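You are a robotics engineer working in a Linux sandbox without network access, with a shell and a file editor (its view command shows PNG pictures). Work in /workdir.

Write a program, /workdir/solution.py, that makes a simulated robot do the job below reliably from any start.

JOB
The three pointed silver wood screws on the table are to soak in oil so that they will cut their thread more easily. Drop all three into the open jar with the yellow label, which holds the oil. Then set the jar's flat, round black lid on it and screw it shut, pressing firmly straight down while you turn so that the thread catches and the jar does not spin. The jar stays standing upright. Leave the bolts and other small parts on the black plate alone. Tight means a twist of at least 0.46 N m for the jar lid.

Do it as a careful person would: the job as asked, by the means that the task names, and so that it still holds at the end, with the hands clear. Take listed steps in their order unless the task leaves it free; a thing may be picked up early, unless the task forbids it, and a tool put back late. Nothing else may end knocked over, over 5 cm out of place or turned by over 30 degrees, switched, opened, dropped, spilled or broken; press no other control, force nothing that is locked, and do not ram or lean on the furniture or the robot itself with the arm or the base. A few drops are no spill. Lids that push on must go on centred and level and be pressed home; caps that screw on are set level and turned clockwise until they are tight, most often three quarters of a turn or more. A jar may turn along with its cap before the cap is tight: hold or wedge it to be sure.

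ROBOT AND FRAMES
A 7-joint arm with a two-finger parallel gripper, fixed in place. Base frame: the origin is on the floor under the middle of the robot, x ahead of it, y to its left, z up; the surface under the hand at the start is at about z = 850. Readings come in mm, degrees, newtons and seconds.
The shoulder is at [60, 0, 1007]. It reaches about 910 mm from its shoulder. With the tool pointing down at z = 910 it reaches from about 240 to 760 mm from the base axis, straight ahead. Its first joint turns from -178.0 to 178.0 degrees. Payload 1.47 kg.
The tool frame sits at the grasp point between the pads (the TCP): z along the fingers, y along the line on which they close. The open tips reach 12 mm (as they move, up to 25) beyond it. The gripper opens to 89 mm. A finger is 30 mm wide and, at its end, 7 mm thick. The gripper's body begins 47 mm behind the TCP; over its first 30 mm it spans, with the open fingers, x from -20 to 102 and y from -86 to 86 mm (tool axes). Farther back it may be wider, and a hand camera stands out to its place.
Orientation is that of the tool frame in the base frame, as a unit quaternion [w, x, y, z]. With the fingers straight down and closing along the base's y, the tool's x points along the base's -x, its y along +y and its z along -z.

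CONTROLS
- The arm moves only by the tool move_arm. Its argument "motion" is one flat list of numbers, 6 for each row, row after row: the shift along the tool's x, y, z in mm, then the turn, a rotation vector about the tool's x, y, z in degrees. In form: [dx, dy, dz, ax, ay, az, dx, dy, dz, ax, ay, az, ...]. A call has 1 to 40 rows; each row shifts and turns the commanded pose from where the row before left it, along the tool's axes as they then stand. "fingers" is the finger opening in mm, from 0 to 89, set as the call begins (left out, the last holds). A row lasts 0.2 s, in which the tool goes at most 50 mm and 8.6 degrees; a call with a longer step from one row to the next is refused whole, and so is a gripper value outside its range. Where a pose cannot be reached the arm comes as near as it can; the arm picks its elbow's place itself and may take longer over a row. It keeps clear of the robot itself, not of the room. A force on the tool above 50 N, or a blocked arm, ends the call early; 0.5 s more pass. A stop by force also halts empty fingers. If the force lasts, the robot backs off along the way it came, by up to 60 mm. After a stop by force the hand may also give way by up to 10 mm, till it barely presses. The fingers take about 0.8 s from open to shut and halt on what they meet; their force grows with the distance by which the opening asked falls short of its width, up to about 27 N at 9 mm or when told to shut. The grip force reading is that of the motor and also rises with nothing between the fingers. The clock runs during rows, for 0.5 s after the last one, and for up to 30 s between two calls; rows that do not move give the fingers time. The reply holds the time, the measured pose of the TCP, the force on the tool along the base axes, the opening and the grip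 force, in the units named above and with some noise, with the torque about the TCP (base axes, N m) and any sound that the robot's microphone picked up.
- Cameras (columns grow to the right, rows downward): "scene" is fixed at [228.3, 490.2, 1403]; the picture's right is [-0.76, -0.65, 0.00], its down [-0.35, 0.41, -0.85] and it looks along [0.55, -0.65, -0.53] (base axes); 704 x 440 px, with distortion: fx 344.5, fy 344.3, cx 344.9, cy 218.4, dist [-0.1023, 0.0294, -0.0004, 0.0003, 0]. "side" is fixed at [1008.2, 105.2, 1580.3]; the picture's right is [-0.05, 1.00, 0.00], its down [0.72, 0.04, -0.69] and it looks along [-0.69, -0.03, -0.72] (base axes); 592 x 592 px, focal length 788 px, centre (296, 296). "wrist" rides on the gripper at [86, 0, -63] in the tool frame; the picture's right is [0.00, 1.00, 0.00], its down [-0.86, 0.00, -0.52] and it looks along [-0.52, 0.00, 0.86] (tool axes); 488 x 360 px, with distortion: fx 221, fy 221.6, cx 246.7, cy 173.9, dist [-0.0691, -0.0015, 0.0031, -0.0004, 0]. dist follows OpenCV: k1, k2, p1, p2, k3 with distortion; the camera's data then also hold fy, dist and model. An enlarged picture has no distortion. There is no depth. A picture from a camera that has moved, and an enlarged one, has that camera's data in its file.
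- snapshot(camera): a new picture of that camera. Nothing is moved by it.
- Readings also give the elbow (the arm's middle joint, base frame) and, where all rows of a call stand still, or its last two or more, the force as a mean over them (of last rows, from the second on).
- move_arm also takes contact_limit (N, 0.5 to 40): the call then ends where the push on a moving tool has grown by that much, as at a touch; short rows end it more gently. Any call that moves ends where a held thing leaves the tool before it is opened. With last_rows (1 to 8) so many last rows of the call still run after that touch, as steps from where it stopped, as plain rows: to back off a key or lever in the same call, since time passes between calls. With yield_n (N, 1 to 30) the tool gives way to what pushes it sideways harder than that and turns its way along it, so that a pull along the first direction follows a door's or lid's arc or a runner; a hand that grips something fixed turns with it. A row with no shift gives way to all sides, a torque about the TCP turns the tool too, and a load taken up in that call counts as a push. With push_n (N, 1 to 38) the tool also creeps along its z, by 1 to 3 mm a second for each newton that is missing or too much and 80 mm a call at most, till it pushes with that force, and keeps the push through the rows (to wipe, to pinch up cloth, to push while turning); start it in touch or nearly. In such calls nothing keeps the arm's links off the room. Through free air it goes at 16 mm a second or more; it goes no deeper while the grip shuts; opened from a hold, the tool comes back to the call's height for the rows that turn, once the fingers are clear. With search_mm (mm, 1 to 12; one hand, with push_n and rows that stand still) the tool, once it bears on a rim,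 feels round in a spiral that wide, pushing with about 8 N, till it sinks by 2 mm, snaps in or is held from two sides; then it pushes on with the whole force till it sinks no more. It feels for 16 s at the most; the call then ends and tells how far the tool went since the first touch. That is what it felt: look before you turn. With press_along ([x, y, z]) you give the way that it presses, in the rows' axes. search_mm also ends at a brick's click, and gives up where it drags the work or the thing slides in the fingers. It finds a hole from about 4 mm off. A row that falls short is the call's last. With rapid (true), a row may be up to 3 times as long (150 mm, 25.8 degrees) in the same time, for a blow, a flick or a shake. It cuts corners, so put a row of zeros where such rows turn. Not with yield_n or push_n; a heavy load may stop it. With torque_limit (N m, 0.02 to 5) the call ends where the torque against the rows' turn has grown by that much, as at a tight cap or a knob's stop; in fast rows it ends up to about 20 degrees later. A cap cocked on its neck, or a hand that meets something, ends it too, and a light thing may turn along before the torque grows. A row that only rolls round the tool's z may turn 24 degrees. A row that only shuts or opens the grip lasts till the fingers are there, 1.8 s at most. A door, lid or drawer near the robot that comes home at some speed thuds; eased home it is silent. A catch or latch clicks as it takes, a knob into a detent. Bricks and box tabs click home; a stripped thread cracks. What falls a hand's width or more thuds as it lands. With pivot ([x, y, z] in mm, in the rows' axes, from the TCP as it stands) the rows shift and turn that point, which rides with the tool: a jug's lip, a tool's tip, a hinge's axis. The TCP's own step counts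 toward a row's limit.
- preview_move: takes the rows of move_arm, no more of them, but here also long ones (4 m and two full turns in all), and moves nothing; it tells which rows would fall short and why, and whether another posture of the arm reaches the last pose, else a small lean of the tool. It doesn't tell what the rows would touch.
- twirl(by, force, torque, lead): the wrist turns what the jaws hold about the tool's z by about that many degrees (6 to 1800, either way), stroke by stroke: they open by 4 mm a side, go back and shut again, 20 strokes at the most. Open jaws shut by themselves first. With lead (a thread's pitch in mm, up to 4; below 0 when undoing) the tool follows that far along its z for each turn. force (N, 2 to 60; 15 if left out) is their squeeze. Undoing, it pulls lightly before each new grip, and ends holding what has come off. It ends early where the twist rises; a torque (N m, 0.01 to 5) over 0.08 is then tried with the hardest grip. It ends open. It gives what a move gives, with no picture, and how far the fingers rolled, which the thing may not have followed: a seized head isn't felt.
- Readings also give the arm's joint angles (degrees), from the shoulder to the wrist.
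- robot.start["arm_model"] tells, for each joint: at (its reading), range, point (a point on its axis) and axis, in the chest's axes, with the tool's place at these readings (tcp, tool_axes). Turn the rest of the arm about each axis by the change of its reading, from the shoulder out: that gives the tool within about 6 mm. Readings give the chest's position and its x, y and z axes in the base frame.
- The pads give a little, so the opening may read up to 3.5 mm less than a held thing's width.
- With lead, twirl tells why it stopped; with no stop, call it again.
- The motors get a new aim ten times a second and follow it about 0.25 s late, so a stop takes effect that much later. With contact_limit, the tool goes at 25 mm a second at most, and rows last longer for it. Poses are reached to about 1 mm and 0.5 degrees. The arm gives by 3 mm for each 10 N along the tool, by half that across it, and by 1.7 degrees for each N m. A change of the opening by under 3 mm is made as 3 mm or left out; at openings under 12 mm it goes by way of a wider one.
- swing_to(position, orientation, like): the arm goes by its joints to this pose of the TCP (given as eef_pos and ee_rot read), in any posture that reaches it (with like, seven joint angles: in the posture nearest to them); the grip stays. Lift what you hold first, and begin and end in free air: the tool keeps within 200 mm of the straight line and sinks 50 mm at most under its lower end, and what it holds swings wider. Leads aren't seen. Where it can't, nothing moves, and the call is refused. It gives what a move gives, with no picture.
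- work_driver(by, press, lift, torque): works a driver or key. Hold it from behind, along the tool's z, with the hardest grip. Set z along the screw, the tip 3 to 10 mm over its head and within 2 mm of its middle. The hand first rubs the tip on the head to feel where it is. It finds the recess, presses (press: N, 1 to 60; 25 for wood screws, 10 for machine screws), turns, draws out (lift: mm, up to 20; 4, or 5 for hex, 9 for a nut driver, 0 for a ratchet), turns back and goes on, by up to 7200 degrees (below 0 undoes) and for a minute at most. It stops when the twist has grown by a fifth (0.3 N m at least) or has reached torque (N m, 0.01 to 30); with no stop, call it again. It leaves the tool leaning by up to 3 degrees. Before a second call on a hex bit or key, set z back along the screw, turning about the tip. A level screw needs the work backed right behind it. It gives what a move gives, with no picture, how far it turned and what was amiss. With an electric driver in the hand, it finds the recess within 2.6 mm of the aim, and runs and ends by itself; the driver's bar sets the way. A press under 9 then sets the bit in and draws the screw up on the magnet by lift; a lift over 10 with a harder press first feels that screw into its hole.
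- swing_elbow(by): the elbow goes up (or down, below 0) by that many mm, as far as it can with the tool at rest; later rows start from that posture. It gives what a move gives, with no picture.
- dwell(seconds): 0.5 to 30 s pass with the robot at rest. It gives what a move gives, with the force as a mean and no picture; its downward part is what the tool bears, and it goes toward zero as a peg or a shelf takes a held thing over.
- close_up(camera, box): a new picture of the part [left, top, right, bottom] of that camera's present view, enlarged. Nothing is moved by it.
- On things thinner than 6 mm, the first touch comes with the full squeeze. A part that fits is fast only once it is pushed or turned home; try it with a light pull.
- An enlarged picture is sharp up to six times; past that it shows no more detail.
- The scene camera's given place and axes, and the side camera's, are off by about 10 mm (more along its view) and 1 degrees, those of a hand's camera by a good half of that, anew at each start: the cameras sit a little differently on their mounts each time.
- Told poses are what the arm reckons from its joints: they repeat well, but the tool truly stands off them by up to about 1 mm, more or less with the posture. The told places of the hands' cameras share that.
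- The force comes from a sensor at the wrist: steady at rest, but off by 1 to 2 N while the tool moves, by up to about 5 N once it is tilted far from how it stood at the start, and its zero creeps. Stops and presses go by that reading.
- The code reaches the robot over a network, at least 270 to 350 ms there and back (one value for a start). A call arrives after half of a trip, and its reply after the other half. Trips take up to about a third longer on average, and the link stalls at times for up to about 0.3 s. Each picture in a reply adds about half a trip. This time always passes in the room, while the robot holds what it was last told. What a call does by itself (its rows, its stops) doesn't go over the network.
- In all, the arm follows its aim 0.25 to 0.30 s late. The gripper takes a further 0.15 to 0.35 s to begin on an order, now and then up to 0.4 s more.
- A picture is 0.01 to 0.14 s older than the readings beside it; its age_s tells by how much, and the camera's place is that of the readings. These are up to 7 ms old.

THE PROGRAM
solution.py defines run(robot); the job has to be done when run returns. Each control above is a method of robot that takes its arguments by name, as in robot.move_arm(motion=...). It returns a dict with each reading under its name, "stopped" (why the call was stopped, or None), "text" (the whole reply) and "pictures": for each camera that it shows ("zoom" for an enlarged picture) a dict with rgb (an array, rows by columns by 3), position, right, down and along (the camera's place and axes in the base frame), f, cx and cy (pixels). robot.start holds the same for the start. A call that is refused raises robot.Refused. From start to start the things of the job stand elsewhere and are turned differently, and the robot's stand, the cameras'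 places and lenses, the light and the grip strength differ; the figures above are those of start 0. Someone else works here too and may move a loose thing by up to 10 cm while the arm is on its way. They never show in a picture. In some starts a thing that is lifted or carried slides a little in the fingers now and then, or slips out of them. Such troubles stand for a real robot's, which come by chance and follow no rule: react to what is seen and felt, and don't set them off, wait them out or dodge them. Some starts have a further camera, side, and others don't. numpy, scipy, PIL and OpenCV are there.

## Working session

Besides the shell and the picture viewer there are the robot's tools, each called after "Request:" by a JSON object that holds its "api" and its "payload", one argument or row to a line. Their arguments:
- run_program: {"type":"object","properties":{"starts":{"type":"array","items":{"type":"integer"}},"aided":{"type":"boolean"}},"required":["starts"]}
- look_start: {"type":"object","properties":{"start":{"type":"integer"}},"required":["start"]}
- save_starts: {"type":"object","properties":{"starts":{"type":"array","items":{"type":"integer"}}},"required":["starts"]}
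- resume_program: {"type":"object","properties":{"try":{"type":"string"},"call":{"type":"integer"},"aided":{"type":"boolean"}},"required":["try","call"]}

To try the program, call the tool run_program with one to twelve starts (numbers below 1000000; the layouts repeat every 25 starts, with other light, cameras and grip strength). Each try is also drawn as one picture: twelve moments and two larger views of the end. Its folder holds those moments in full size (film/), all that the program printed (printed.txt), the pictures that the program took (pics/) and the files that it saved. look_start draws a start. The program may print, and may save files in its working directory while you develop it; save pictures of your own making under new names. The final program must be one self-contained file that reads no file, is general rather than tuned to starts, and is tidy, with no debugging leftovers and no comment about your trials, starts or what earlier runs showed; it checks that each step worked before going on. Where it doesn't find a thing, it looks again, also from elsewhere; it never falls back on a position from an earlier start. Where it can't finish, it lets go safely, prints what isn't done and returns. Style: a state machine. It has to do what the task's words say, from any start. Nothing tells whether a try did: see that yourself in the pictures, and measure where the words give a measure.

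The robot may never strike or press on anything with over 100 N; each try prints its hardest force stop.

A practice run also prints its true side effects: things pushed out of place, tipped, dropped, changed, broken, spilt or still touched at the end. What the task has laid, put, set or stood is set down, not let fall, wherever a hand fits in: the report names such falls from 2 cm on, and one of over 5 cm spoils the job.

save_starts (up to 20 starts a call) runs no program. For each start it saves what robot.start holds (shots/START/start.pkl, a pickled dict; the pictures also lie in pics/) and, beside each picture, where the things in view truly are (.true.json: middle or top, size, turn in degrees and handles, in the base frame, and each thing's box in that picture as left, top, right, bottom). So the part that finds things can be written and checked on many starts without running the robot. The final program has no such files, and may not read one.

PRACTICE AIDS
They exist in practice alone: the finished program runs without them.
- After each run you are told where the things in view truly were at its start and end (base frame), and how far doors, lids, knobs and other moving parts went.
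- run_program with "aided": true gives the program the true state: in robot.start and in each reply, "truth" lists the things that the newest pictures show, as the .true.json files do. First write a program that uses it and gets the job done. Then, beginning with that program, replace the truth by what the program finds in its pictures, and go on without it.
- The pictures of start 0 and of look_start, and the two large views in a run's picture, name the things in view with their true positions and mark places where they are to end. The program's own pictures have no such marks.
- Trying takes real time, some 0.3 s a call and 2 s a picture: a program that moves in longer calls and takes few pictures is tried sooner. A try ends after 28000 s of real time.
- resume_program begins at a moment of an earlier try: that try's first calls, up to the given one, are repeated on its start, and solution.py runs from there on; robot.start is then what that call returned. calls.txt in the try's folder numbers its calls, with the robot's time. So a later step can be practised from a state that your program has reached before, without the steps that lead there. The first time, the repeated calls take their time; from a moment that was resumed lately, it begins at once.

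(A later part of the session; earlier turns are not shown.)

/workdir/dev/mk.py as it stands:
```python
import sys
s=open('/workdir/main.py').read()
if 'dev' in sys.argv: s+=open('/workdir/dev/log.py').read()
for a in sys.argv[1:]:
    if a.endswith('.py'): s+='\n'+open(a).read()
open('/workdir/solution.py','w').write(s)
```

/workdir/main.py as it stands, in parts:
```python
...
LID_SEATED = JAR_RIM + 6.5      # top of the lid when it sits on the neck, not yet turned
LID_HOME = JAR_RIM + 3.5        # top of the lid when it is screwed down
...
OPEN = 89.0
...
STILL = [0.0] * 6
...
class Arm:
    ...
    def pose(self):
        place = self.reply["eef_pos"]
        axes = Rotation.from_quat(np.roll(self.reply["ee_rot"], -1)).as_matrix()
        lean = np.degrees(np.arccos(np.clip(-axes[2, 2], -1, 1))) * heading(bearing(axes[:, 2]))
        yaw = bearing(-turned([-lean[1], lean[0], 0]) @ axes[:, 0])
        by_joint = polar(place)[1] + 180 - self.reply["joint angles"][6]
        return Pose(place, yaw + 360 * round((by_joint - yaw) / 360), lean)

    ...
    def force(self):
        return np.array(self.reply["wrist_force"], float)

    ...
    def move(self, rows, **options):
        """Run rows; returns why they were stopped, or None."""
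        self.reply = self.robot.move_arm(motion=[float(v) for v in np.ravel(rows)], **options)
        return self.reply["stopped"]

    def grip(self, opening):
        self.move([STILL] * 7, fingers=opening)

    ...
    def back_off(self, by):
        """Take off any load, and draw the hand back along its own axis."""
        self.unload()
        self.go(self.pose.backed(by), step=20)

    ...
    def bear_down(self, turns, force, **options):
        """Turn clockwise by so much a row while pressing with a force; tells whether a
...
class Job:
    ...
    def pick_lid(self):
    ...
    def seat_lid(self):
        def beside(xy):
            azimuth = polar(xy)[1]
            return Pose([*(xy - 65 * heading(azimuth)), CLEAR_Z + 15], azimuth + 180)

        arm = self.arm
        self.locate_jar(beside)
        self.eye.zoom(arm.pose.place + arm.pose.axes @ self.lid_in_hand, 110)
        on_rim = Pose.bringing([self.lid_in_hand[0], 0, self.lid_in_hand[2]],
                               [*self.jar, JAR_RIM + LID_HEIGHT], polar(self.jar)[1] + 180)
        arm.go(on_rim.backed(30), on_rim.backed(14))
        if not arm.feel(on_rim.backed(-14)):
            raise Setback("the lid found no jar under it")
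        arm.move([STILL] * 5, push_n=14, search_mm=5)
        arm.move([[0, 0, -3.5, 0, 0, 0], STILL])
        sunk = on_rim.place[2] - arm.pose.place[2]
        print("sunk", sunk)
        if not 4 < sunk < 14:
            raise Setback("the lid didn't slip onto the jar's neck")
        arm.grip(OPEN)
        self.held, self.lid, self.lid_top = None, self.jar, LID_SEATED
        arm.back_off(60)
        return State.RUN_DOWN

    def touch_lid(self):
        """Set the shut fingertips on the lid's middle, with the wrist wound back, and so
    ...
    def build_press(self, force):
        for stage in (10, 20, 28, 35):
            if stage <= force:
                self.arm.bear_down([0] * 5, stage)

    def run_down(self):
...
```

```bash
cd /workdir; sed -n '/^def run/,$p' runs/021_start0/solution.py | tail -14; cut -c1-130 runs/021_start0/printed.txt | head -60; echo; sed -n '/^def run/,$p' runs/018_start0/solution.py | head -40;  cut -c1-170 runs/018_start0/printed.txt | head -50
```

```text
        w=0.8*np.degrees(np.cross(R[:,2],[0,0,-1]))
        d=np.r_[F[:2]*0.12,0]
        rows=list(np.r_[R.T@d+[0,0,dz],R.T@w+[0,0,min(ang,2)]])+[0,0,0,0,0,ang]*(n-1)
        o=a.call('move_arm',motion=[float(x) for x in rows],show=False,**k)
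        r=rel(); print(ang,n,o['wrist_force'],o['ft_torque'],np.round(a.p[:2]-r[0]),r[1],r[3],o['stopped'] or '')
        return o
    for speeds in (((2,6),(4,4),(8,3)),((16,3),),((23,4),)):
        c=np.r_[rel()[0],0]
        g(c+[0,0,990],down(150),fingers=0); R=down(300); g(c+[0,0,990],R); g(c+[0,0,975],R); o=g(c+[0,0,964],R,step=4,contact_limit=3)
        a.call('move_arm',motion=[0]*42,push_n=36,show=False)
        for k in range(5): step(2,2)
        for ang,n in speeds:
            for k in range(4 if ang>20 else 6): step(ang,n)
        a.call('move_arm',motion=[0,0,-35,0,0,0]+[0]*6,show=False)
2 2 [-7.0, -0.3, 36.6] [0.08, 0.23, 0.2] [-1.  1.] -97.0 19.0 
2 2 [-2.8, 1.1, 36.9] [0.05, 0.04, 0.32] [-0.  1.] -99.0 17.0 
2 2 [-1.2, 1.5, 39.1] [0.11, 0.1, 0.37] [-0.  1.] -100.0 15.0 
2 2 [-1.4, 0.9, 40.9] [0.11, 0.05, 0.39] [-0.  1.] -101.0 13.0 
2 2 [-0.4, 1.6, 41.4] [0.06, -0.01, 0.4] [0. 1.] -101.0 10.0 
2 6 [0.3, 1.5, 43.5] [0.04, 0.06, 0.41] [0. 1.] -102.0 5.0 
2 6 [0.1, 0.2, 44.8] [-0.01, 0.12, 0.4] [1. 1.] -102.0 -2.0 
2 6 [0.4, 0.2, 46.6] [0.05, -0.01, 0.43] [1. 1.] -102.0 -10.0 
2 6 [0.2, -0.4, 46.5] [0.02, 0.01, 0.44] [1. 0.] -103.0 -15.0 
2 6 [1.7, 1.6, 46.3] [0.03, 0.04, 0.4] [ 1. -0.] -103.0 -24.0 
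2 6 [0.5, 2.3, 46.5] [0.09, -0.12, 0.4] [1. 1.] -103.0 -27.0 
4 4 [-0.3, 0.8, 47.4] [0.05, -0.05, 0.43] [1. 1.] -103.0 -40.0 
4 4 [0.1, 0.3, 45.5] [0.05, -0.01, 0.44] [1. 0.] -104.0 -51.0 
4 4 [0.7, -0.1, 46.9] [0.1, 0.03, 0.44] [2. 1.] -104.0 -62.0 
4 4 [0.8, 0.4, 46.6] [0.02, -0.03, 0.45] [2. 1.] -103.0 -73.0 
4 4 [0.6, 0.6, 47.5] [0.03, -0.06, 0.42] [2. 1.] -104.0 -84.0 
4 4 [0.1, 0.2, 45.9] [-0.02, 0.01, 0.41] [2. 1.] -104.0 -97.0 
8 3 [0.2, 0.0, 47.6] [0.09, 0.0, 0.41] [ 2. -1.] -105.0 -113.0 
8 3 [-1.0, -0.2, 46.4] [0.04, -0.02, 0.4] [ 2. -1.] -105.0 -129.0 
8 3 [-0.5, -0.4, 46.0] [0.06, 0.01, 0.41] [ 1. -2.] -106.0 -145.0 
8 3 [-0.6, 1.2, 46.5] [0.02, -0.01, 0.42] [ 1. -2.] -107.0 -160.0 
8 3 [-0.4, -1.0, 46.2] [0.04, -0.07, 0.4] [ 1. -2.] -108.0 -176.0 
8 3 [-1.2, 1.0, 48.7] [0.06, 0.0, 0.39] [-0. -2.] -108.0 167.0 
2 2 [-0.1, -0.4, 1.5] [-0.07, -0.03, -0.02] [3. 2.] -108.0 166.0 stopped in row 2: the force on the tool passed its limit at 56 N 
2 2 [0.4, -0.1, 3.9] [0.09, 0.02, 0.03] [3. 2.] -108.0 166.0 
2 2 [-0.2, 0.5, 6.4] [0.08, 0.01, -0.05] [3. 1.] -108.0 165.0 
2 2 [-0.9, -0.2, 8.1] [0.07, 0.05, 0.05] [3. 1.] -108.0 164.0 
2 2 [0.4, 0.4, 10.3] [0.08, -0.04, 0.08] [4. 1.] -108.0 161.0 
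16 3 [-0.6, -1.0, 12.2] [0.0, 0.04, 0.08] [ 3. -1.] -108.0 131.0 
16 3 [-1.1, -1.0, 15.2] [0.05, 0.06, 0.13] [ 2. -4.] -108.0 101.0 
16 3 [0.8, 0.6, 16.7] [-0.02, 0.06, 0.15] [ 0. -5.] -108.0 71.0 
16 3 [0.2, -0.1, 18.8] [0.03, 0.05, 0.14] [-2. -4.] -108.0 40.0 
16 3 [0.2, 0.1, 21.7] [0.05, 0.05, 0.18] [-4. -2.] -108.0 10.0 
16 3 [0.2, -0.8, 24.0] [0.04, 0.05, 0.19] [-4.  1.] -108.0 -21.0 
2 2 [-2.2, 0.5, 36.9] [0.05, 0.05, 0.35] [-0. -1.] -108.0 -24.0 
2 2 [-1.7, 0.4, 38.7] [0.12, 0.1, 0.34] [-1. -0.] -108.0 -27.0 
2 2 [-1.1, 0.9, 40.3] [0.03, 0.0, 0.37] [-0. -0.] -109.0 -30.0 
2 2 [-0.6, 0.7, 41.7] [0.02, 0.05, 0.37] [ 0. -0.] -108.0 -33.0 
2 2 [1.2, 0.4, 43.5] [0.08, -0.03, 0.4] [0. 0.] -108.0 -36.0 
23 4 [-1.8, 0.9, 46.7] [0.04, -0.02, 0.4] [0. 0.] -109.0 -106.0 
23 4 [1.1, 0.1, 46.2] [0.02, 0.0, 0.42] [ 0. -0.] -109.0 -176.0 
23 4 [0.6, -0.4, 47.1] [0.15, 0.04, 0.4] [-0. -0.] -108.0 114.0 
23 4 [0.2, 0.4, 46.6] [-0.04, 0.04, 0.42] [-0.  0.] -109.0 46.0 

def run(robot):
    a=A(robot); T=robot.start['truth']
    jar=np.array([t for t in T if t['name']=='ink jar'][0]['centre']); lid=np.array([t for t in T if t['name']=='jar lid'][0]['centre'])
    def rel():
        o=a.call('snapshot',show=False,camera='wrist'); d={t['name']:t for t in o['truth']}
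        return np.array(d['ink jar']['centre'][:2]),(d['jar lid']['yaw']-d['ink jar']['yaw']+180)%360-180,d['jar lid']['centre'][2]
    g=lambda *x,**k:a.go(*x,show=False,**k)
    g([*lid[:2],1010],down(20)); g([*lid[:2],872],down(20)); g([*lid[:2],872],down(20))
    o=a.call('move_arm',motion=[0]*6,fingers=0,show=False); print('grip',o['gripper_force'])
    g([*lid[:2],1010],down(20)); g([*jar[:2],1010],down(150)); g([*jar[:2],1010],down(300)); g([*jar[:2],965],down(300)); g([*jar[:2],965],down(300))
    a.call('move_arm',motion=[0]*30,push_n=14,search_mm=4,show=False); print(rel(),end=' ')
    a.call('move_arm',motion=[0,0,0,0,0,10]*31,push_n=14,show=False); print(rel())
    a.call('move_arm',motion=[0,0,-4,0,0,0],show=False); a.call('move_arm',motion=[0]*6,fingers=89,show=False)
    g([*jar[:2],1000],down(0)); g([*jar[:2],1000],down(150),fingers=22)
    F=48
    for lim in (0.52,0.49,0.47,0.45):
        c=np.r_[rel()[0],0]; R=down(150)
        g(c+[0,0,975],R); o=a.go(c+[0,0,964],R,step=4,contact_limit=3)
        a.call('move_arm',motion=[0]*42,push_n=36)
        R=a.R; d=np.r_[(c[:2]-a.p[:2])*2.2,0]; w=2.2*np.degrees(np.cross(R[:,2],[0,0,-1]))
        o=a.call('move_arm',motion=list(R.T@d)+list(R.T@w)+[0]*24,push_n=36)
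        for i in range(5):
            e=F-o['wrist_force'][2]
            if e<1.0: break
            o=a.call('move_arm',motion=[0,0,float(e*0.27),0,0,0]+[0]*12)
        o=a.call('move_arm',motion=[0,0,0,0,0,2.5]*24,torque_limit=lim-o['ft_torque'][2])
        print('=====',lim,rel())
        a.call('move_arm',motion=[0,0,-22,0,0,0],show=False)
        if 'torque' in (o['stopped'] or ''): break
grip 27.0
(array([604., 195.]), 148.0, 939.0) (array([604., 191.]), -97.0, 936.0)
## move_arm {'motion': 3, 'contact_limit': 3} t=60.5 p=[604.4, 191.1, 969.5] yaw=149.9 lean=[0.1, 0.2] F=[-0.3, -0.3, 1.1] T=[-0.01, -0.01, 0.0] w=21.6 | stopped in row 3
## move_arm {'motion': 7, 'push_n': 36} t=63.4 p=[604.5, 191.0, 968.6] yaw=149.9 lean=[0.6, 0.3] F=[-11.3, 0.6, 35.6] T=[-0.07, 0.44, -0.04] w=24.8 mF: [-8.25, 0.51, 28.4
## move_arm {'motion': 5, 'push_n': 36} t=66.0 p=[605.3, 191.5, 968.9] yaw=150.0 lean=[-0.2, -0.4] F=[-7.3, 1.1, 37.5] T=[-0.01, 0.27, -0.06] w=22.0 mF: [-6.01, 1.34, 35.
## move_arm {'motion': 3} t=67.5 p=[605.8, 192.0, 968.6] yaw=150.1 lean=[0.1, -0.5] F=[-4.9, 2.2, 40.0] T=[0.08, 0.24, -0.06] w=20.0 mF: [-5.93, 2.23, 39.66] 
## move_arm {'motion': 3} t=69.1 p=[606.0, 192.3, 968.6] yaw=150.1 lean=[-0.0, -0.5] F=[-7.5, 2.8, 43.1] T=[0.03, 0.27, -0.08] w=20.4 mF: [-7.41, 2.63, 43.15] 
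## move_arm {'motion': 3} t=70.7 p=[606.1, 192.3, 968.5] yaw=150.2 lean=[-0.0, -0.5] F=[-8.2, 2.7, 44.7] T=[0.04, 0.31, -0.07] w=20.4 mF: [-8.1, 2.66, 44.87] 
## move_arm {'motion': 3} t=72.2 p=[606.1, 192.3, 968.5] yaw=150.2 lean=[-0.0, -0.5] F=[-8.7, 2.6, 46.4] T=[0.05, 0.35, -0.06] w=20.8 mF: [-8.67, 2.67, 46.47] 
## move_arm {'motion': 3} t=73.8 p=[605.9, 192.0, 968.5] yaw=150.2 lean=[0.2, -0.4] F=[-6.6, 2.6, 47.6] T=[0.12, 0.36, -0.05] w=20.8 mF: [-6.53, 2.56, 47.5] 
## move_arm {'motion': 24, 'torque_limit': 0.5700000000000001} t=81.1 p=[608.3, 190.1, 968.4] yaw=91.0 lean=[0.7, -0.2] F=[-0.3, 0.5, 45.2] T=[0.19, -0.02, 0.41] w=20.8
===== 0.52 (array([607., 190.]), -104.0, 936.0)
## move_arm {'motion': 2, 'contact_limit': 3} t=87.4 p=[604.4, 190.9, 969.6] yaw=139.8 lean=[-0.5, -0.4] F=[0.3, 0.0, 1.1] T=[0.11, 0.01, 0.01] w=22.4 | stopped in row 2:
## move_arm {'motion': 7, 'push_n': 36} t=90.5 p=[605.4, 190.4, 969.0] yaw=139.7 lean=[0.0, 0.1] F=[-9.9, 1.7, 35.9] T=[0.07, 0.3, -0.06] w=20.4 mF: [-7.65, 1.07, 28.36] 
## move_arm {'motion': 5, 'push_n': 36} t=92.5 p=[605.4, 190.4, 968.9] yaw=139.8 lean=[0.2, -0.1] F=[-8.1, 2.0, 36.9] T=[0.15, 0.3, -0.06] w=20.4 mF: [-7.9, 1.94, 36.14] 
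## move_arm {'motion': 3} t=94.0 p=[605.4, 190.4, 968.9] yaw=139.8 lean=[0.2, -0.1] F=[-9.3, 1.9, 40.0] T=[0.16, 0.33, -0.06] w=20.4 mF: [-9.29, 2.05, 40.04] 
## move_arm {'motion': 3} t=95.6 p=[605.4, 190.4, 968.9] yaw=139.8 lean=[0.2, -0.1] F=[-10.2, 2.1, 43.1] T=[0.13, 0.41, -0.05] w=20.4 mF: [-10.43, 2.14, 43.2] 
## move_arm {'motion': 3} t=97.1 p=[605.5, 190.3, 968.8] yaw=139.8 lean=[0.4, -0.0] F=[-11.5, 2.3, 46.5] T=[0.12, 0.44, -0.05] w=20.4 mF: [-11.59, 2.23, 46.36] 
## move_arm {'motion': 3} t=98.7 p=[605.5, 190.3, 968.8] yaw=139.8 lean=[0.4, -0.0] F=[-11.3, 2.2, 46.3] T=[0.13, 0.43, -0.04] w=20.4 mF: [-11.43, 2.22, 46.33] 
## move_arm {'motion': 3} t=100.3 p=[605.5, 190.3, 968.8] yaw=139.9 lean=[0.4, 0.1] F=[-9.9, 3.2, 47.5] T=[0.15, 0.42, -0.06] w=20.4 mF: [-9.99, 3.21, 47.49] 
## move_arm {'motion': 24, 'torque_limit': 0.55} t=108.2 p=[608.0, 187.7, 968.2] yaw=80.0 lean=[0.9, -0.4] F=[-2.2, 0.5, 41.8] T=[0.23, 0.16, 0.12] w=24.0
===== 0.49 (array([609., 187.]), -104.0, 936.0)
## move_arm {'motion': 3, 'contact_limit': 3} t=115.8 p=[607.0, 187.2, 969.5] yaw=149.9 lean=[-0.0, -0.1] F=[-0.1, -0.2, 0.7] T=[0.01, 0.0, 0.0] w=22.0 | stopped in row 3
## move_arm {'motion': 7, 'push_n': 36} t=118.9 p=[609.0, 185.4, 968.6] yaw=149.9 lean=[0.6, 0.3] F=[-8.6, 0.5, 35.0] T=[-0.07, 0.37, -0.02] w=20.0 mF: [-7.43, 0.69, 28.7
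## move_arm {'motion': 5, 'push_n': 36} t=120.9 p=[609.1, 185.8, 968.7] yaw=149.9 lean=[0.4, -0.5] F=[2.5, -1.9, 35.6] T=[0.04, 0.11, 0.06] w=19.2 mF: [2.77, -2.07, 34.65
## move_arm {'motion': 3} t=122.5 p=[609.1, 185.8, 968.6] yaw=149.9 lean=[0.4, -0.3] F=[0.2, -1.6, 41.9] T=[0.03, 0.22, 0.04] w=20.0 mF: [0.37, -2.08, 41.47] 
## move_arm {'motion': 3} t=124.0 p=[609.0, 185.7, 968.6] yaw=149.7 lean=[0.5, -0.4] F=[1.1, -2.3, 43.1] T=[0.04, 0.22, 0.06] w=20.0 mF: [1.03, -2.24, 43.09] 
## move_arm {'motion': 3} t=125.6 p=[609.0, 185.7, 968.5] yaw=149.7 lean=[0.5, -0.3] F=[0.7, -2.2, 44.6] T=[0.04, 0.25, 0.05] w=20.0 mF: [0.6, -2.2, 44.66] 
## move_arm {'motion': 3} t=127.2 p=[609.0, 185.7, 968.5] yaw=149.7 lean=[0.5, -0.3] F=[0.1, -2.1, 46.1] T=[0.04, 0.29, 0.04] w=20.4 mF: [0.04, -2.12, 46.23] 
## move_arm {'motion': 3} t=128.8 p=[609.0, 185.7, 968.5] yaw=149.7 lean=[0.5, -0.3] F=[-0.5, -2.0, 47.7] T=[0.04, 0.3, 0.03] w=20.4 mF: [-0.57, -2.12, 47.68] 
## move_arm {'motion': 24, 'torque_limit': 0.43999999999999995} t=135.8 p=[608.4, 187.7, 968.4] yaw=90.6 lean=[0.6, -0.2] F=[-0.6, 0.6, 47.9] T=[0.12, 0.01, 0.43] w=20.4
===== 0.47 (array([611., 188.]), -105.0, 936.0)
## move_arm {'motion': 2, 'contact_limit': 3} t=142.4 p=[608.6, 188.9, 969.6] yaw=140.8 lean=[-0.2, -0.3] F=[0.3, 0.0, 1.3] T=[0.04, 0.03, -0.01] w=22.0 | stopped in row 
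## move_arm {'motion': 7, 'push_n': 36} t=145.8 p=[609.7, 188.7, 968.6] yaw=141.0 lean=[0.2, -0.1] F=[-6.6, 2.6, 35.9] T=[-0.03, 0.34, -0.06] w=23.2 mF: [-6.8, 1.5, 29.11
## move_arm {'motion': 5, 'push_n': 36} t=148.5 p=[610.2, 187.7, 969.0] yaw=141.4 lean=[0.2, 0.4] F=[-9.5, 5.8, 36.6] T=[0.11, 0.26, -0.08] w=20.0 mF: [-9.25, 5.71, 35.53
## move_arm {'motion': 3} t=150.1 p=[610.4, 187.5, 969.1] yaw=141.5 lean=[0.0, 0.4] F=[-11.3, 5.8, 40.8] T=[0.13, 0.33, -0.05] w=20.0 mF: [-11.4, 5.79, 40.85] 
## move_arm {'motion': 3} t=151.7 p=[610.2, 187.7, 968.9] yaw=141.5 lean=[0.2, 0.4] F=[-11.7, 5.4, 43.9] T=[0.08, 0.34, -0.04] w=20.0 mF: [-11.85, 5.33, 43.62] 
## move_arm {'motion': 3} t=153.2 p=[610.4, 187.5, 969.0] yaw=141.5 lean=[0.0, 0.5] F=[-13.1, 6.0, 45.8] T=[0.09, 0.36, -0.05] w=20.0 mF: [-12.98, 5.95, 45.68] 
## move_arm {'motion': 3} t=154.8 p=[610.2, 187.6, 968.9] yaw=141.5 lean=[0.3, 0.4] F=[-10.4, 6.1, 46.7] T=[0.12, 0.29, -0.05] w=20.0 mF: [-10.64, 6.12, 46.6] 
## move_arm {'motion': 3} t=156.4 p=[610.3, 187.5, 968.9] yaw=141.5 lean=[0.3, 0.4] F=[-10.2, 6.1, 46.7] T=[0.11, 0.31, -0.04] w=20.0 mF: [-10.16, 6.13, 46.62] 
## move_arm {'motion': 24, 'torque_limit': 0.49} t=164.1 p=[614.0, 181.4, 968.9] yaw=81.7 lean=[1.0, -0.2] F=[0.3, 0.1, 42.9] T=[0.04, 0.09, 0.38] w=20.4
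===== 0.45 (array([617., 180.]), -105.0, 936.0)
```

```bash
cd /workdir; cp runs/022_start0/solution.py solution.py; python3 - <<'E'
import pickle
D=pickle.load(open('/workdir/runs/029_start0/data.pkl','rb'))
print(D[-1]['truth'])
E
sed -n '1,/^def run/p' solution.py | head -70
```

```text
[{'name': 'wood screw', 'centre': [607.0, 179.0, 857.0], 'size': [55.0, 8.0, 9.0], 'yaw': -126.0, 'tilt': 90, 'foot_top_z': [853.0, 862.0]}, {'name': 'ink jar', 'centre': [604.0, 185.0, 895.0], 'size': [76.0, 76.0, 90.0], 'yaw': 58.0, 'tilt': 0, 'foot_top_z': [850.0, 940.0]}, {'name': 'wood screw', 'centre': [596.0, 187.0, 857.0], 'size': [56.0, 8.0, 9.0], 'yaw': 51.0, 'tilt': 90, 'foot_top_z': [853.0, 862.0]}, {'name': 'wood screw', 'centre': [597.0, 203.0, 857.0], 'size': [38.0, 8.0, 9.0], 'yaw': 42.0, 'tilt': 90, 'foot_top_z': [853.0, 862.0]}, {'name': 'jar lid', 'centre': [604.0, 185.0, 936.0], 'size': [69.0, 68.0, 15.0], 'yaw': 39.0, 'tilt': 0, 'foot_top_z': [929.0, 944.0]}]
exec(open('/workdir/dev/lib0.py').read())
def run(robot):
```

Request:
{"api": "resume_program", "payload": {
  "try": "029_start0",
  "call": 221,
  "aided": true
}}

```text
start 0: the program ran to its end; ended at 438 s after 35 calls; force stops 0; side effects: none; picture: runs/032_start0/film.png
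truly, at the start (base frame, mm): wood screw middle [618.0, -42.0, 854.0], turned -128.0 degrees; ink jar middle [604.0, 194.0, 895.0], turned 85.0 degrees; wood screw middle [448.0, 118.0, 854.0], turned 28.0 degrees; wood screw middle [612.0, 78.0, 854.0], turned -138.0 degrees; jar lid middle [368.0, 127.0, 857.0], turned -45.0 degrees
truly, at the end (base frame, mm): ink jar middle [609.0, 190.0, 895.0], turned -50.0 degrees; jar lid middle [609.0, 190.0, 936.0], turned -75.0 degrees; cloth tape roll middle [757.0, 170.0, 874.0], turned -45.0 degrees; short tape strip middle [478.0, 295.0, 855.0], its own corners [[432.0, 327.0, 851.0], [505.0, 247.0, 866.0], [523.0, 263.0, 863.0], [450.0, 343.0, 852.0]], 100% lying open; short tape strip middle [508.0, 324.0, 852.0], its own corners [[456.0, 347.0, 852.0], [545.0, 283.0, 860.0], [559.0, 302.0, 857.0], [470.0, 366.0, 852.0]], 100% lying open; cardboard spacer middle [727.0, 37.0, 852.0], turned -37.0 degrees; ink spatula middle [590.0, 421.0, 857.0], turned 127.0 degrees; release paper middle [424.0, 333.0, 859.0], its own corners [[254.0, 375.0, 863.0], [478.0, 172.0, 893.0], [595.0, 291.0, 862.0], [372.0, 494.0, 887.0]], 100% lying open; long tape strip middle [391.0, 300.0, 857.0], its own corners [[273.0, 377.0, 860.0], [476.0, 192.0, 883.0], [509.0, 225.0, 874.0], [306.0, 411.0, 864.0]], 100% lying open; cardboard spacer middle [769.0, -2.0, 852.0], turned -20.0 degrees; cardboard spacer middle [687.0, -51.0, 852.0], turned -51.0 degrees; short tape strip middle [410.0, 416.0, 856.0], its own corners [[364.0, 447.0, 868.0], [438.0, 368.0, 851.0], [456.0, 385.0, 851.0], [382.0, 462.0, 871.0]], 100% lying open; cardboard spacer middle [730.0, -87.0, 852.0], turned -33.0 degrees; short tape strip middle [380.0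, 387.0, 854.0], its own corners [[329.0, 411.0, 861.0], [416.0, 344.0, 852.0], [430.0, 363.0, 851.0], [345.0, 429.0, 865.0]], 100% lying open; battery charger middle [924.0, 220.0, 879.0], turned -59.0 degrees; battery pack middle [873.0, 471.0, 874.0], turned -65.0 degrees
2 2 None 406.4 [-5.1, -4.6, 36.1] [-0.07, 0.07, 0.15] [ 1. -0.] -19.0 54.0 
2 2 None 408.5 [-3.3, -2.2, 38.8] [0.06, 0.13, 0.3] [-0.  0.] -20.0 52.0 
2 2 None 410.5 [-0.9, -0.6, 38.6] [0.0, 0.04, 0.35] [ 0. -0.] -22.0 50.0 
2 2 None 412.5 [-1.9, -1.3, 42.7] [-0.1, 0.03, 0.34] [1. 0.] -24.0 50.0 
2 2 None 414.5 [0.7, 0.0, 41.6] [-0.06, 0.01, 0.37] [ 1. -0.] -24.0 49.0 
2 2 None 416.6 [-0.6, -0.1, 43.9] [-0.01, 0.06, 0.4] [1. 0.] -24.0 47.0 
2 2 None 418.6 [1.5, 0.2, 43.1] [-0.07, -0.02, 0.39] [1. 0.] -24.0 45.0 
8 3 0.7 421.1 [0.0, 0.3, 43.7] [0.0, -0.03, 0.41] [ 1. -0.] -25.0 30.0 
8 3 0.7 423.7 [2.1, 0.3, 43.7] [-0.03, -0.01, 0.38] [ 1. -0.] -25.0 13.0 
8 3 0.7 426.3 [1.6, 0.3, 45.0] [0.03, 0.02, 0.4] [ 0. -1.] -25.0 -2.0 
8 3 0.62 429.0 [1.2, 0.6, 44.7] [0.0, -0.02, 0.43] [ 0. -1.] -25.0 -18.0 
8 3 0.62 431.7 [-0.5, -1.5, 45.0] [-0.01, 0.05, 0.4] [-1. -2.] -25.0 -33.0 
8 3 0.62 434.2 [-1.0, -1.2, 44.7] [0.02, 0.1, 0.42] [-1. -1.] -25.0 -48.0 
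8 3 0.56 436.2 [-0.8, -0.8, 3.7] [0.0, 0.09, 0.0] [-0. -1.] -25.0 -50.0 stopped in row 3: the torque grew by the amount asked; the commanded pose is now the measured one
```

View /workdir/start0/pics/000_scene.png

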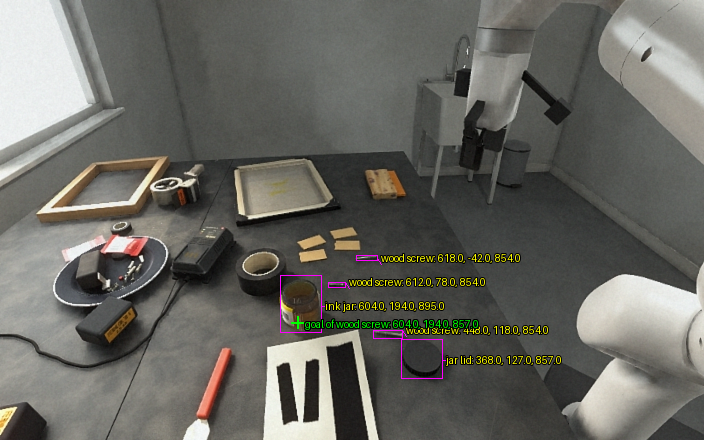

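View /workdir/start0/pics/000_side.png

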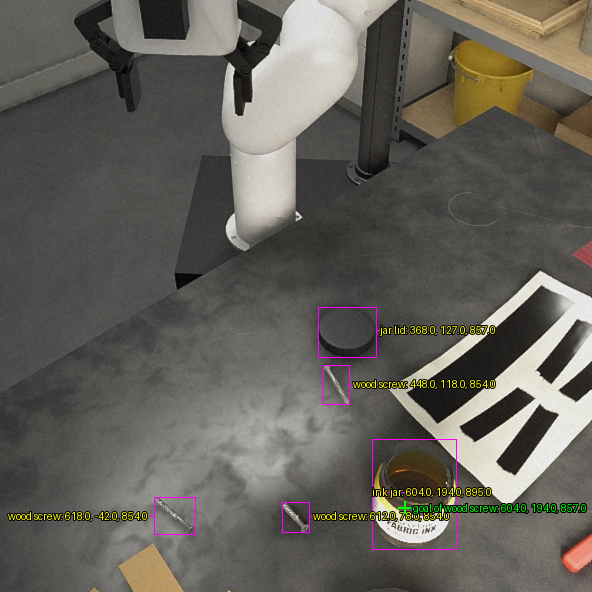

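```bash
cd /workdir; python3 - <<'E'
import json,glob
seen={}
for f in glob.glob('shots/0/pics/*.true.json'):
    d=json.load(open(f))
    L=d if isinstance(d,list) else d.get('things',d)
    for t in L: seen[(t['name'],tuple(t.get('centre',t.get('top',[0]))))]={k:v for k,v in t.items() if k not in('box','corners')}
for v in seen.values(): print(str(v)[:200])
E
```

```text
{'name': 'wood screw', 'centre': [618.0, -42.0, 854.0], 'size': [55.0, 8.0, 9.0], 'yaw': -128.0, 'tilt': 2, 'foot_top_z': [848.0, 859.0]}
{'name': 'ink jar', 'centre': [604.0, 194.0, 895.0], 'size': [76.0, 76.0, 90.0], 'yaw': 85.0, 'tilt': 0, 'foot_top_z': [850.0, 940.0]}
{'name': 'wood screw', 'centre': [448.0, 118.0, 854.0], 'size': [56.0, 8.0, 9.0], 'yaw': 28.0, 'tilt': 2, 'foot_top_z': [848.0, 859.0]}
{'name': 'wood screw', 'centre': [612.0, 78.0, 854.0], 'size': [38.0, 8.0, 9.0], 'yaw': -138.0, 'tilt': 3, 'foot_top_z': [848.0, 859.0]}
{'name': 'jar lid', 'centre': [368.0, 127.0, 857.0], 'size': [69.0, 68.0, 15.0], 'yaw': -45.0, 'tilt': 0, 'foot_top_z': [850.0, 865.0]}
```

```bash
cd /workdir; cat > dev/x2head.py <<'E'
def PREP(job):
    arm=job.arm; r=job.robot
    def rel():
        o=r.snapshot(camera='wrist'); d={t['name']:t for t in o['truth']}
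        if 'jar lid' not in d or 'ink jar' not in d: return None
        return (d['jar lid']['yaw']-d['ink jar']['yaw']+180)%360-180,d['ink jar']['yaw'],d['ink jar']['centre'][:2]
    job.eye.error=np.array([3.54,3.16,-2.69,-0.41,-0.53,-0.17])
    job.jar=np.array([605.,186.]); job.lid_top=LID_HOME
    def bd(turns,force,show=True,**k):
        s=arm.bear_down(turns,force,**k)
        if show: print(turns,k or '','F',arm.force.tolist(),'T',arm.twist,'yaw %.0f'%arm.pose.yaw,rel(),s or '')
    def press(F):
        job.touch_lid(); job.build_press(F)
        for _ in range(12):
            if arm.force[2]>F-2: break
            bd([1,1],F,False)
    return arm,bd,press,rel
E
cat > dev/x2.py <<'E'
def SETUP(job):
    arm,bd,press,rel=PREP(job); F=45
    press(F); bd([2,8],F); bd([2,8],F)
    for _ in range(3): bd([-5,0],F); bd([24,0],F)
    for _ in range(3): bd([-5,0],F); bd([25,0],F,rapid=True)
    for _ in range(2): bd([-5,0],F); bd([60,0],F,rapid=True)
    arm.back_off(40)
E
python3 dev/mk.py dev dev/x2head.py dev/x2.py
```

```text
(no output)
```

Request:
{"api": "resume_program", "payload": {
  "try": "029_start0",
  "call": 221,
  "aided": true
}}

```text
start 0: the program ran to its end; ended at 454 s after 47 calls; force stops 0; side effects: ink yellow/cap is still touched; picture: runs/033_start0/film.png
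truly, at the start (base frame, mm): wood screw middle [618.0, -42.0, 854.0], turned -128.0 degrees; ink jar middle [604.0, 194.0, 895.0], turned 85.0 degrees; wood screw middle [448.0, 118.0, 854.0], turned 28.0 degrees; wood screw middle [612.0, 78.0, 854.0], turned -138.0 degrees; jar lid middle [368.0, 127.0, 857.0], turned -45.0 degrees
truly, at the end (base frame, mm): ink jar middle [609.0, 189.0, 895.0], turned -77.0 degrees; jar lid middle [609.0, 189.0, 936.0], turned -102.0 degrees; cloth tape roll middle [757.0, 170.0, 874.0], turned -45.0 degrees; short tape strip middle [478.0, 295.0, 855.0], its own corners [[432.0, 327.0, 851.0], [505.0, 247.0, 866.0], [523.0, 263.0, 863.0], [450.0, 343.0, 852.0]], 100% lying open; short tape strip middle [508.0, 324.0, 852.0], its own corners [[456.0, 347.0, 852.0], [545.0, 283.0, 860.0], [559.0, 302.0, 857.0], [470.0, 366.0, 852.0]], 100% lying open; cardboard spacer middle [727.0, 37.0, 852.0], turned -37.0 degrees; ink spatula middle [590.0, 421.0, 857.0], turned 127.0 degrees; release paper middle [424.0, 333.0, 859.0], its own corners [[254.0, 375.0, 863.0], [478.0, 172.0, 893.0], [595.0, 291.0, 862.0], [372.0, 494.0, 887.0]], 100% lying open; long tape strip middle [391.0, 300.0, 857.0], its own corners [[273.0, 377.0, 860.0], [476.0, 192.0, 883.0], [509.0, 225.0, 874.0], [306.0, 411.0, 864.0]], 100% lying open; cardboard spacer middle [769.0, -2.0, 852.0], turned -20.0 degrees; cardboard spacer middle [687.0, -51.0, 852.0], turned -51.0 degrees; short tape strip middle [410.0, 416.0, 856.0], its own corners [[364.0, 447.0, 868.0], [438.0, 368.0, 851.0], [456.0, 385.0, 851.0], [382.0, 462.0, 871.0]], 100% lying open; short tape strip middle [380.0, 387.0, 854.0], its own corners [[329.0, 411.0, 861.0], [416.0, 344.0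, 852.0], [430.0, 363.0, 851.0], [345.0, 429.0, 865.0]], 100% lying open; cardboard spacer middle [730.0, -87.0, 852.0], turned -33.0 degrees; battery charger middle [924.0, 220.0, 879.0], turned -59.0 degrees; battery pack middle [873.0, 471.0, 874.0], turned -65.0 degrees
top 942.6
[2, 8]  F [-0.1, -0.4, 43.4] T 0.38 yaw 363 (-24.0, 44.0, [604.0, 188.0]) 
[2, 8]  F [-0.6, -1.3, 44.0] T 0.4 yaw 353 (-24.0, 35.0, [604.0, 189.0]) 
[-5, 0]  F [-1.3, 0.4, 43.8] T -0.37 yaw 356 (-24.0, 38.0, [604.0, 188.0]) 
[24, 0]  F [0.2, -0.1, 45.0] T 0.36 yaw 334 (-24.0, 16.0, [605.0, 189.0]) 
[-5, 0]  F [-1.0, 0.5, 44.9] T -0.37 yaw 337 (-24.0, 19.0, [605.0, 189.0]) 
[24, 0]  F [1.5, 1.0, 44.4] T 0.42 yaw 315 (-25.0, -2.0, [606.0, 190.0]) 
[-5, 0]  F [-0.9, 0.4, 45.3] T -0.37 yaw 318 (-25.0, 1.0, [606.0, 190.0]) 
[24, 0]  F [1.1, 1.4, 44.1] T 0.32 yaw 296 (-25.0, -21.0, [607.0, 190.0]) 
[-5, 0]  F [-1.3, -0.4, 44.9] T -0.41 yaw 299 (-25.0, -18.0, [607.0, 190.0]) 
[25, 0] {'rapid': True} F [0.1, -0.5, 44.7] T 0.41 yaw 276 (-25.0, -41.0, [608.0, 189.0]) 
[-5, 0]  F [-0.3, 0.6, 44.4] T -0.36 yaw 279 (-25.0, -38.0, [608.0, 189.0]) 
[25, 0] {'rapid': True} F [-0.5, 0.3, 43.8] T 0.32 yaw 256 (-25.0, -61.0, [609.0, 189.0]) 
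[-5, 0]  F [-0.7, 0.3, 44.3] T -0.36 yaw 259 (-25.0, -58.0, [609.0, 189.0]) 
[25, 0] {'rapid': True} F [-1.8, 0.4, 46.2] T 0.39 yaw 236 (-25.0, -80.0, [609.0, 189.0]) 
[-5, 0]  F [-0.2, 1.2, 43.9] T -0.35 yaw 239 (-25.0, -77.0, [609.0, 189.0]) 
Traceback (most recent call last):
  File "solution.py", line 971, in run
    if 'SETUP' in globals(): SETUP(job)
                             ~~~~~^^^^^
  File "solution.py", line 999, in SETUP
    for _ in range(2): bd([-5,0],F); bd([60,0],F,rapid=True)
                                     ~~^^^^^^^^^^^^^^^^^^^^^
  File "solution.py", line 985, in bd
    s=arm.bear_down(turns,force,**k)
  File "solution.py", line 487, in bear_down
    stopped = self.move(rows, **options)
  File "solution.py", line 397, in move
    self.reply = self.robot.move_arm(motion=[float(v) for v in np.ravel(rows)], **options)
                 ~~~~~~~~~~~~~~~~~~~^^^^^^^^^^^^^^^^^^^^^^^^^^^^^^^^^^^^^^^^^^^^^^^^^^^^^^
  File "solution.py", line 957, in call
    s.n+=1; o=getattr(s._r,name)(**k); w='/'.join(st[::-1])
              ~~~~~~~~~~~~~~~~~~^^^^^
Refused: row 1 steps farther than a row can; nothing moved
```

```bash
cd /workdir; cat > dev/x2.py <<'E'
def SETUP(job):
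    arm,bd,press,rel=PREP(job); F=46
    job.jar=np.array([604.,191.])
    press(F); print(arm.reply['joint angles'])
    for _ in range(9): bd([2,8,8],F)
    print(arm.reply['joint angles'])
    for _ in range(3): bd([-2,-8,-8],F)
    for _ in range(3): bd([2,8,8],F)
    arm.back_off(40)
E
python3 dev/mk.py dev dev/x2head.py dev/x2.py
```

```text
(no output)
```

Request:
{"api": "resume_program", "payload": {
  "try": "018_start0",
  "call": 17,
  "aided": true
}}

```text
start 0: the program ran to its end; ended at 129 s after 53 calls; force stops 0; side effects: none; picture: runs/034_start0/film.png
truly, at the start (base frame, mm): wood screw middle [618.0, -42.0, 854.0], turned -128.0 degrees; ink jar middle [604.0, 194.0, 895.0], turned 85.0 degrees; wood screw middle [448.0, 118.0, 854.0], turned 28.0 degrees; wood screw middle [612.0, 78.0, 854.0], turned -138.0 degrees; jar lid middle [368.0, 127.0, 857.0], turned -45.0 degrees
truly, at the end (base frame, mm): wood screw middle [618.0, -42.0, 854.0], turned -128.0 degrees; ink jar middle [604.0, 187.0, 895.0], turned -128.0 degrees; wood screw middle [448.0, 118.0, 854.0], turned 28.0 degrees; wood screw middle [612.0, 78.0, 854.0], turned -138.0 degrees; jar lid middle [604.0, 187.0, 936.0], turned 121.0 degrees; cloth tape roll middle [757.0, 170.0, 874.0], turned -45.0 degrees; short tape strip middle [478.0, 295.0, 855.0], its own corners [[432.0, 327.0, 851.0], [505.0, 247.0, 866.0], [523.0, 263.0, 863.0], [450.0, 343.0, 852.0]], 100% lying open; short tape strip middle [508.0, 324.0, 852.0], its own corners [[456.0, 347.0, 852.0], [545.0, 283.0, 860.0], [559.0, 302.0, 857.0], [470.0, 366.0, 852.0]], 100% lying open; cardboard spacer middle [727.0, 37.0, 852.0], turned -37.0 degrees; ink spatula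 middle [590.0, 421.0, 857.0], turned 127.0 degrees; release paper middle [424.0, 333.0, 859.0], its own corners [[254.0, 375.0, 863.0], [478.0, 172.0, 893.0], [595.0, 291.0, 862.0], [372.0, 494.0, 887.0]], 100% lying open; long tape strip middle [391.0, 300.0, 857.0], its own corners [[273.0, 377.0, 860.0], [476.0, 192.0, 883.0], [509.0, 225.0, 874.0], [306.0, 411.0, 864.0]], 100% lying open; cardboard spacer middle [769.0, -2.0, 852.0], turned -20.0 degrees; cardboard spacer middle [687.0, -51.0, 852.0], turned -51.0 degrees; short tape strip middle [410.0, 416.0, 856.0], its own corners [[364.0, 447.0, 868.0], [438.0, 368.0, 851.0], [456.0, 385.0, 851.0], [382.0, 462.0, 871.0]], 100% lying open; short tape strip middle [380.0, 387.0, 854.0], its own corners [[329.0, 411.0, 861.0], [416.0, 344.0, 852.0], [430.0, 363.0, 851.0], [345.0, 429.0, 865.0]], 100% lying open
top 944.1
[-122.7, -29.8, 130.5, 87.8, 23.1, 73.2, -146.6]
[2, 8, 8]  F [0.2, -0.1, 45.4] T 0.39 yaw 313 (-103.0, 0.0, [609.0, 192.0]) 
[2, 8, 8]  F [-0.7, 0.3, 45.6] T 0.42 yaw 295 (-105.0, -14.0, [609.0, 191.0]) 
[2, 8, 8]  F [1.0, 0.1, 45.9] T 0.42 yaw 277 (-105.0, -30.0, [609.0, 191.0]) 
[2, 8, 8]  F [-1.0, -0.8, 47.1] T 0.38 yaw 259 (-105.0, -47.0, [609.0, 191.0]) 
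[2, 8, 8]  F [-0.7, -0.5, 46.8] T 0.42 yaw 241 (-107.0, -63.0, [610.0, 190.0]) 
[2, 8, 8]  F [1.2, 0.8, 46.8] T 0.41 yaw 223 (-107.0, -79.0, [610.0, 189.0]) 
[2, 8, 8]  F [0.7, -1.0, 47.2] T 0.45 yaw 205 (-108.0, -95.0, [610.0, 188.0]) 
[2, 8, 8]  F [-0.9, 0.7, 46.2] T 0.41 yaw 187 (-109.0, -111.0, [610.0, 188.0]) 
[2, 8, 8]  F [1.5, -0.7, 45.8] T 0.41 yaw 169 (-110.0, -128.0, [609.0, 186.0]) 
[-109.5, -46.9, 102.5, 86.2, 45.8, 83.5, 2.9]
[-2, -8, -8]  F [-0.6, -0.8, 46.4] T -0.4 yaw 186 (-110.0, -113.0, [609.0, 186.0]) 
[-2, -8, -8]  F [0.1, -1.3, 46.1] T -0.43 yaw 204 (-109.0, -97.0, [610.0, 187.0]) 
[-2, -8, -8]  F [0.2, 0.2, 46.1] T -0.45 yaw 222 (-108.0, -81.0, [609.0, 188.0]) 
[2, 8, 8]  F [-1.3, -0.2, 46.3] T 0.42 yaw 205 (-110.0, -95.0, [609.0, 188.0]) 
[2, 8, 8]  F [1.5, -0.7, 45.7] T 0.37 yaw 187 (-109.0, -112.0, [609.0, 187.0]) 
[2, 8, 8]  F [2.4, -0.5, 45.1] T 0.36 yaw 169 (-110.0, -128.0, [609.0, 187.0])
```

```bash
cd /workdir; cat > dev/x2.py <<'E'
def SETUP(job):
    arm,bd,press,rel=PREP(job); F=46
    job.jar=np.array([604.,194.]); job.lid=np.array([368.,127.]); job.lid_top=865
    job.pick_lid(); job.seat_lid(); print(rel()); job.run_down(); print(rel())
    press(F); print(arm.reply['joint angles'])
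    for _ in range(9): bd([2,8,8],F)
    print(arm.reply['joint angles'])
    for _ in range(3): bd([-2,-8,-8],F)
    for _ in range(3): bd([2,8,8],F)
    arm.back_off(40)
E
python3 - <<'E'
s=open('/workdir/main.py').read()
s=s.replace('''        arm.move([STILL] * 5, push_n=14, search_mm=5)
        arm.move([[0, 0, -3.5, 0, 0, 0], STILL])
''','''        if on_rim.place[2] - arm.pose.place[2] < 5:
            arm.move([STILL] * 5, push_n=14, search_mm=5)
            arm.move([[0, 0, -3.5, 0, 0, 0], STILL])
''')
open('/workdir/main.py','w').write(s)
E
python3 dev/mk.py dev dev/x2head.py dev/x2.py
```

```text
(no output)
```

Request:
{"api": "run_program", "payload": {
  "starts": [0],
  "aided": true
}}

```text
start 0: the program ran to its end; ended at 150 s after 93 calls; force stops 0; side effects: none; picture: runs/035_start0/film.png
truly, at the start (base frame, mm): wood screw middle [618.0, -42.0, 854.0], turned -128.0 degrees; ink jar middle [604.0, 194.0, 895.0], turned 85.0 degrees; wood screw middle [448.0, 118.0, 854.0], turned 28.0 degrees; wood screw middle [612.0, 78.0, 854.0], turned -138.0 degrees; jar lid middle [368.0, 127.0, 857.0], turned -45.0 degrees
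truly, at the end (base frame, mm): wood screw middle [618.0, -42.0, 854.0], turned -128.0 degrees; ink jar middle [606.0, 187.0, 895.0], turned -64.0 degrees; wood screw middle [448.0, 118.0, 854.0], turned 28.0 degrees; wood screw middle [612.0, 78.0, 854.0], turned -138.0 degrees; jar lid middle [606.0, 187.0, 936.0], turned -100.0 degrees; cloth tape roll middle [757.0, 170.0, 874.0], turned -45.0 degrees; short tape strip middle [478.0, 295.0, 855.0], its own corners [[432.0, 327.0, 851.0], [505.0, 247.0, 866.0], [523.0, 263.0, 863.0], [450.0, 343.0, 852.0]], 100% lying open; short tape strip middle [508.0, 324.0, 852.0], its own corners [[456.0, 347.0, 852.0], [545.0, 283.0, 860.0], [559.0, 302.0, 857.0], [470.0, 366.0, 852.0]], 100% lying open; cardboard spacer middle [727.0, 37.0, 852.0], turned -37.0 degrees; ink spatula middle [590.0, 421.0, 857.0], turned 127.0 degrees; release paper middle [424.0, 333.0, 859.0], its own corners [[254.0, 375.0, 863.0], [478.0, 172.0, 893.0], [595.0, 291.0, 862.0], [372.0, 494.0, 887.0]], 100% lying open; long tape strip middle [391.0, 300.0, 857.0], its own corners [[273.0, 377.0, 860.0], [476.0, 192.0, 883.0], [509.0, 225.0, 874.0], [306.0, 411.0, 864.0]], 100% lying open; cardboard spacer middle [769.0, -2.0, 852.0], turned -20.0 degrees; cardboard spacer middle [687.0, -51.0, 852.0], turned -51.0 degrees; short tape strip middle [410.0, 416.0, 856.0], its own corners [[364.0, 447.0, 868.0], [438.0, 368.0, 851.0], [456.0, 385.0, 851.0], [382.0, 462.0, 871.0]], 100% lying open; short tape strip middle [380.0, 387.0, 854.0], its own corners [[329.0, 411.0, 861.0], [416.0, 344.0, 852.0], [430.0, 363.0, 851.0], [345.0, 429.0, 865.0]], 100% lying open
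sunk 8.900565184062998
(-133.0, 85.0, [604.0, 194.0])
top 945.2
(-17.0, 79.0, [604.0, 193.0])
top 942.7
[-20.6, 31.0, 52.6, 87.9, -25.3, 73.8, -144.1]
[2, 8, 8]  F [1.0, 0.7, 43.2] T 0.37 yaw 341 (-26.0, 61.0, [606.0, 196.0]) 
[2, 8, 8]  F [-0.2, 0.4, 42.5] T 0.41 yaw 323 (-28.0, 47.0, [607.0, 196.0]) 
[2, 8, 8]  F [0.0, -0.7, 44.0] T 0.42 yaw 305 (-29.0, 32.0, [609.0, 195.0]) 
[2, 8, 8]  F [-1.7, 0.0, 44.9] T 0.42 yaw 287 (-30.0, 17.0, [610.0, 195.0]) 
[2, 8, 8]  F [0.7, -0.5, 44.0] T 0.36 yaw 269 (-32.0, 1.0, [610.0, 194.0]) 
[2, 8, 8]  F [2.2, 0.0, 43.0] T 0.35 yaw 251 (-32.0, -16.0, [611.0, 193.0]) 
[2, 8, 8]  F [0.8, -0.7, 44.0] T 0.42 yaw 233 (-33.0, -32.0, [611.0, 192.0]) 
[2, 8, 8]  F [-0.3, -0.2, 44.1] T 0.4 yaw 215 (-34.0, -48.0, [611.0, 191.0]) 
[2, 8, 8]  F [0.7, -0.8, 45.2] T 0.4 yaw 197 (-35.0, -64.0, [611.0, 190.0]) 
[0.8, 23.3, 22.8, 88.5, -9.3, 69.9, 8.0]
[-2, -8, -8]  F [0.4, -0.4, 45.1] T -0.43 yaw 213 (-34.0, -49.0, [612.0, 191.0]) 
[-2, -8, -8]  F [0.0, -0.4, 45.7] T -0.38 yaw 232 (-34.0, -33.0, [612.0, 191.0]) 
[-2, -8, -8]  F [-1.0, -0.3, 46.5] T -0.46 yaw 249 (-34.0, -16.0, [612.0, 192.0]) 
[2, 8, 8]  F [0.3, -0.7, 45.4] T 0.24 yaw 233 (-35.0, -31.0, [612.0, 191.0]) 
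[2, 8, 8]  F [0.3, -1.1, 45.7] T 0.42 yaw 215 (-35.0, -47.0, [612.0, 190.0]) 
[2, 8, 8]  F [0.1, -0.8, 45.2] T 0.44 yaw 197 (-36.0, -63.0, [611.0, 189.0])
```

```bash
cd /workdir; cat > dev/x2.py <<'E'
def SETUP(job):
    arm,bd,press,rel=PREP(job); F=46
    job.jar=np.array([604.,194.]); job.lid_top=LID_SEATED
    arm.grip(OPEN); arm.back_off(90)
    arm.reply=job.robot.swing_elbow(by=150); print(arm.reply['joint angles'])
    print(rel()); job.run_down(); print(rel())
    press(F); print(arm.reply['joint angles'])
    for _ in range(9): bd([2,8,8],F)
    print(arm.reply['joint angles'])
    arm.back_off(40)
E
python3 dev/mk.py dev dev/x2head.py dev/x2.py
```

```text
(no output)
```

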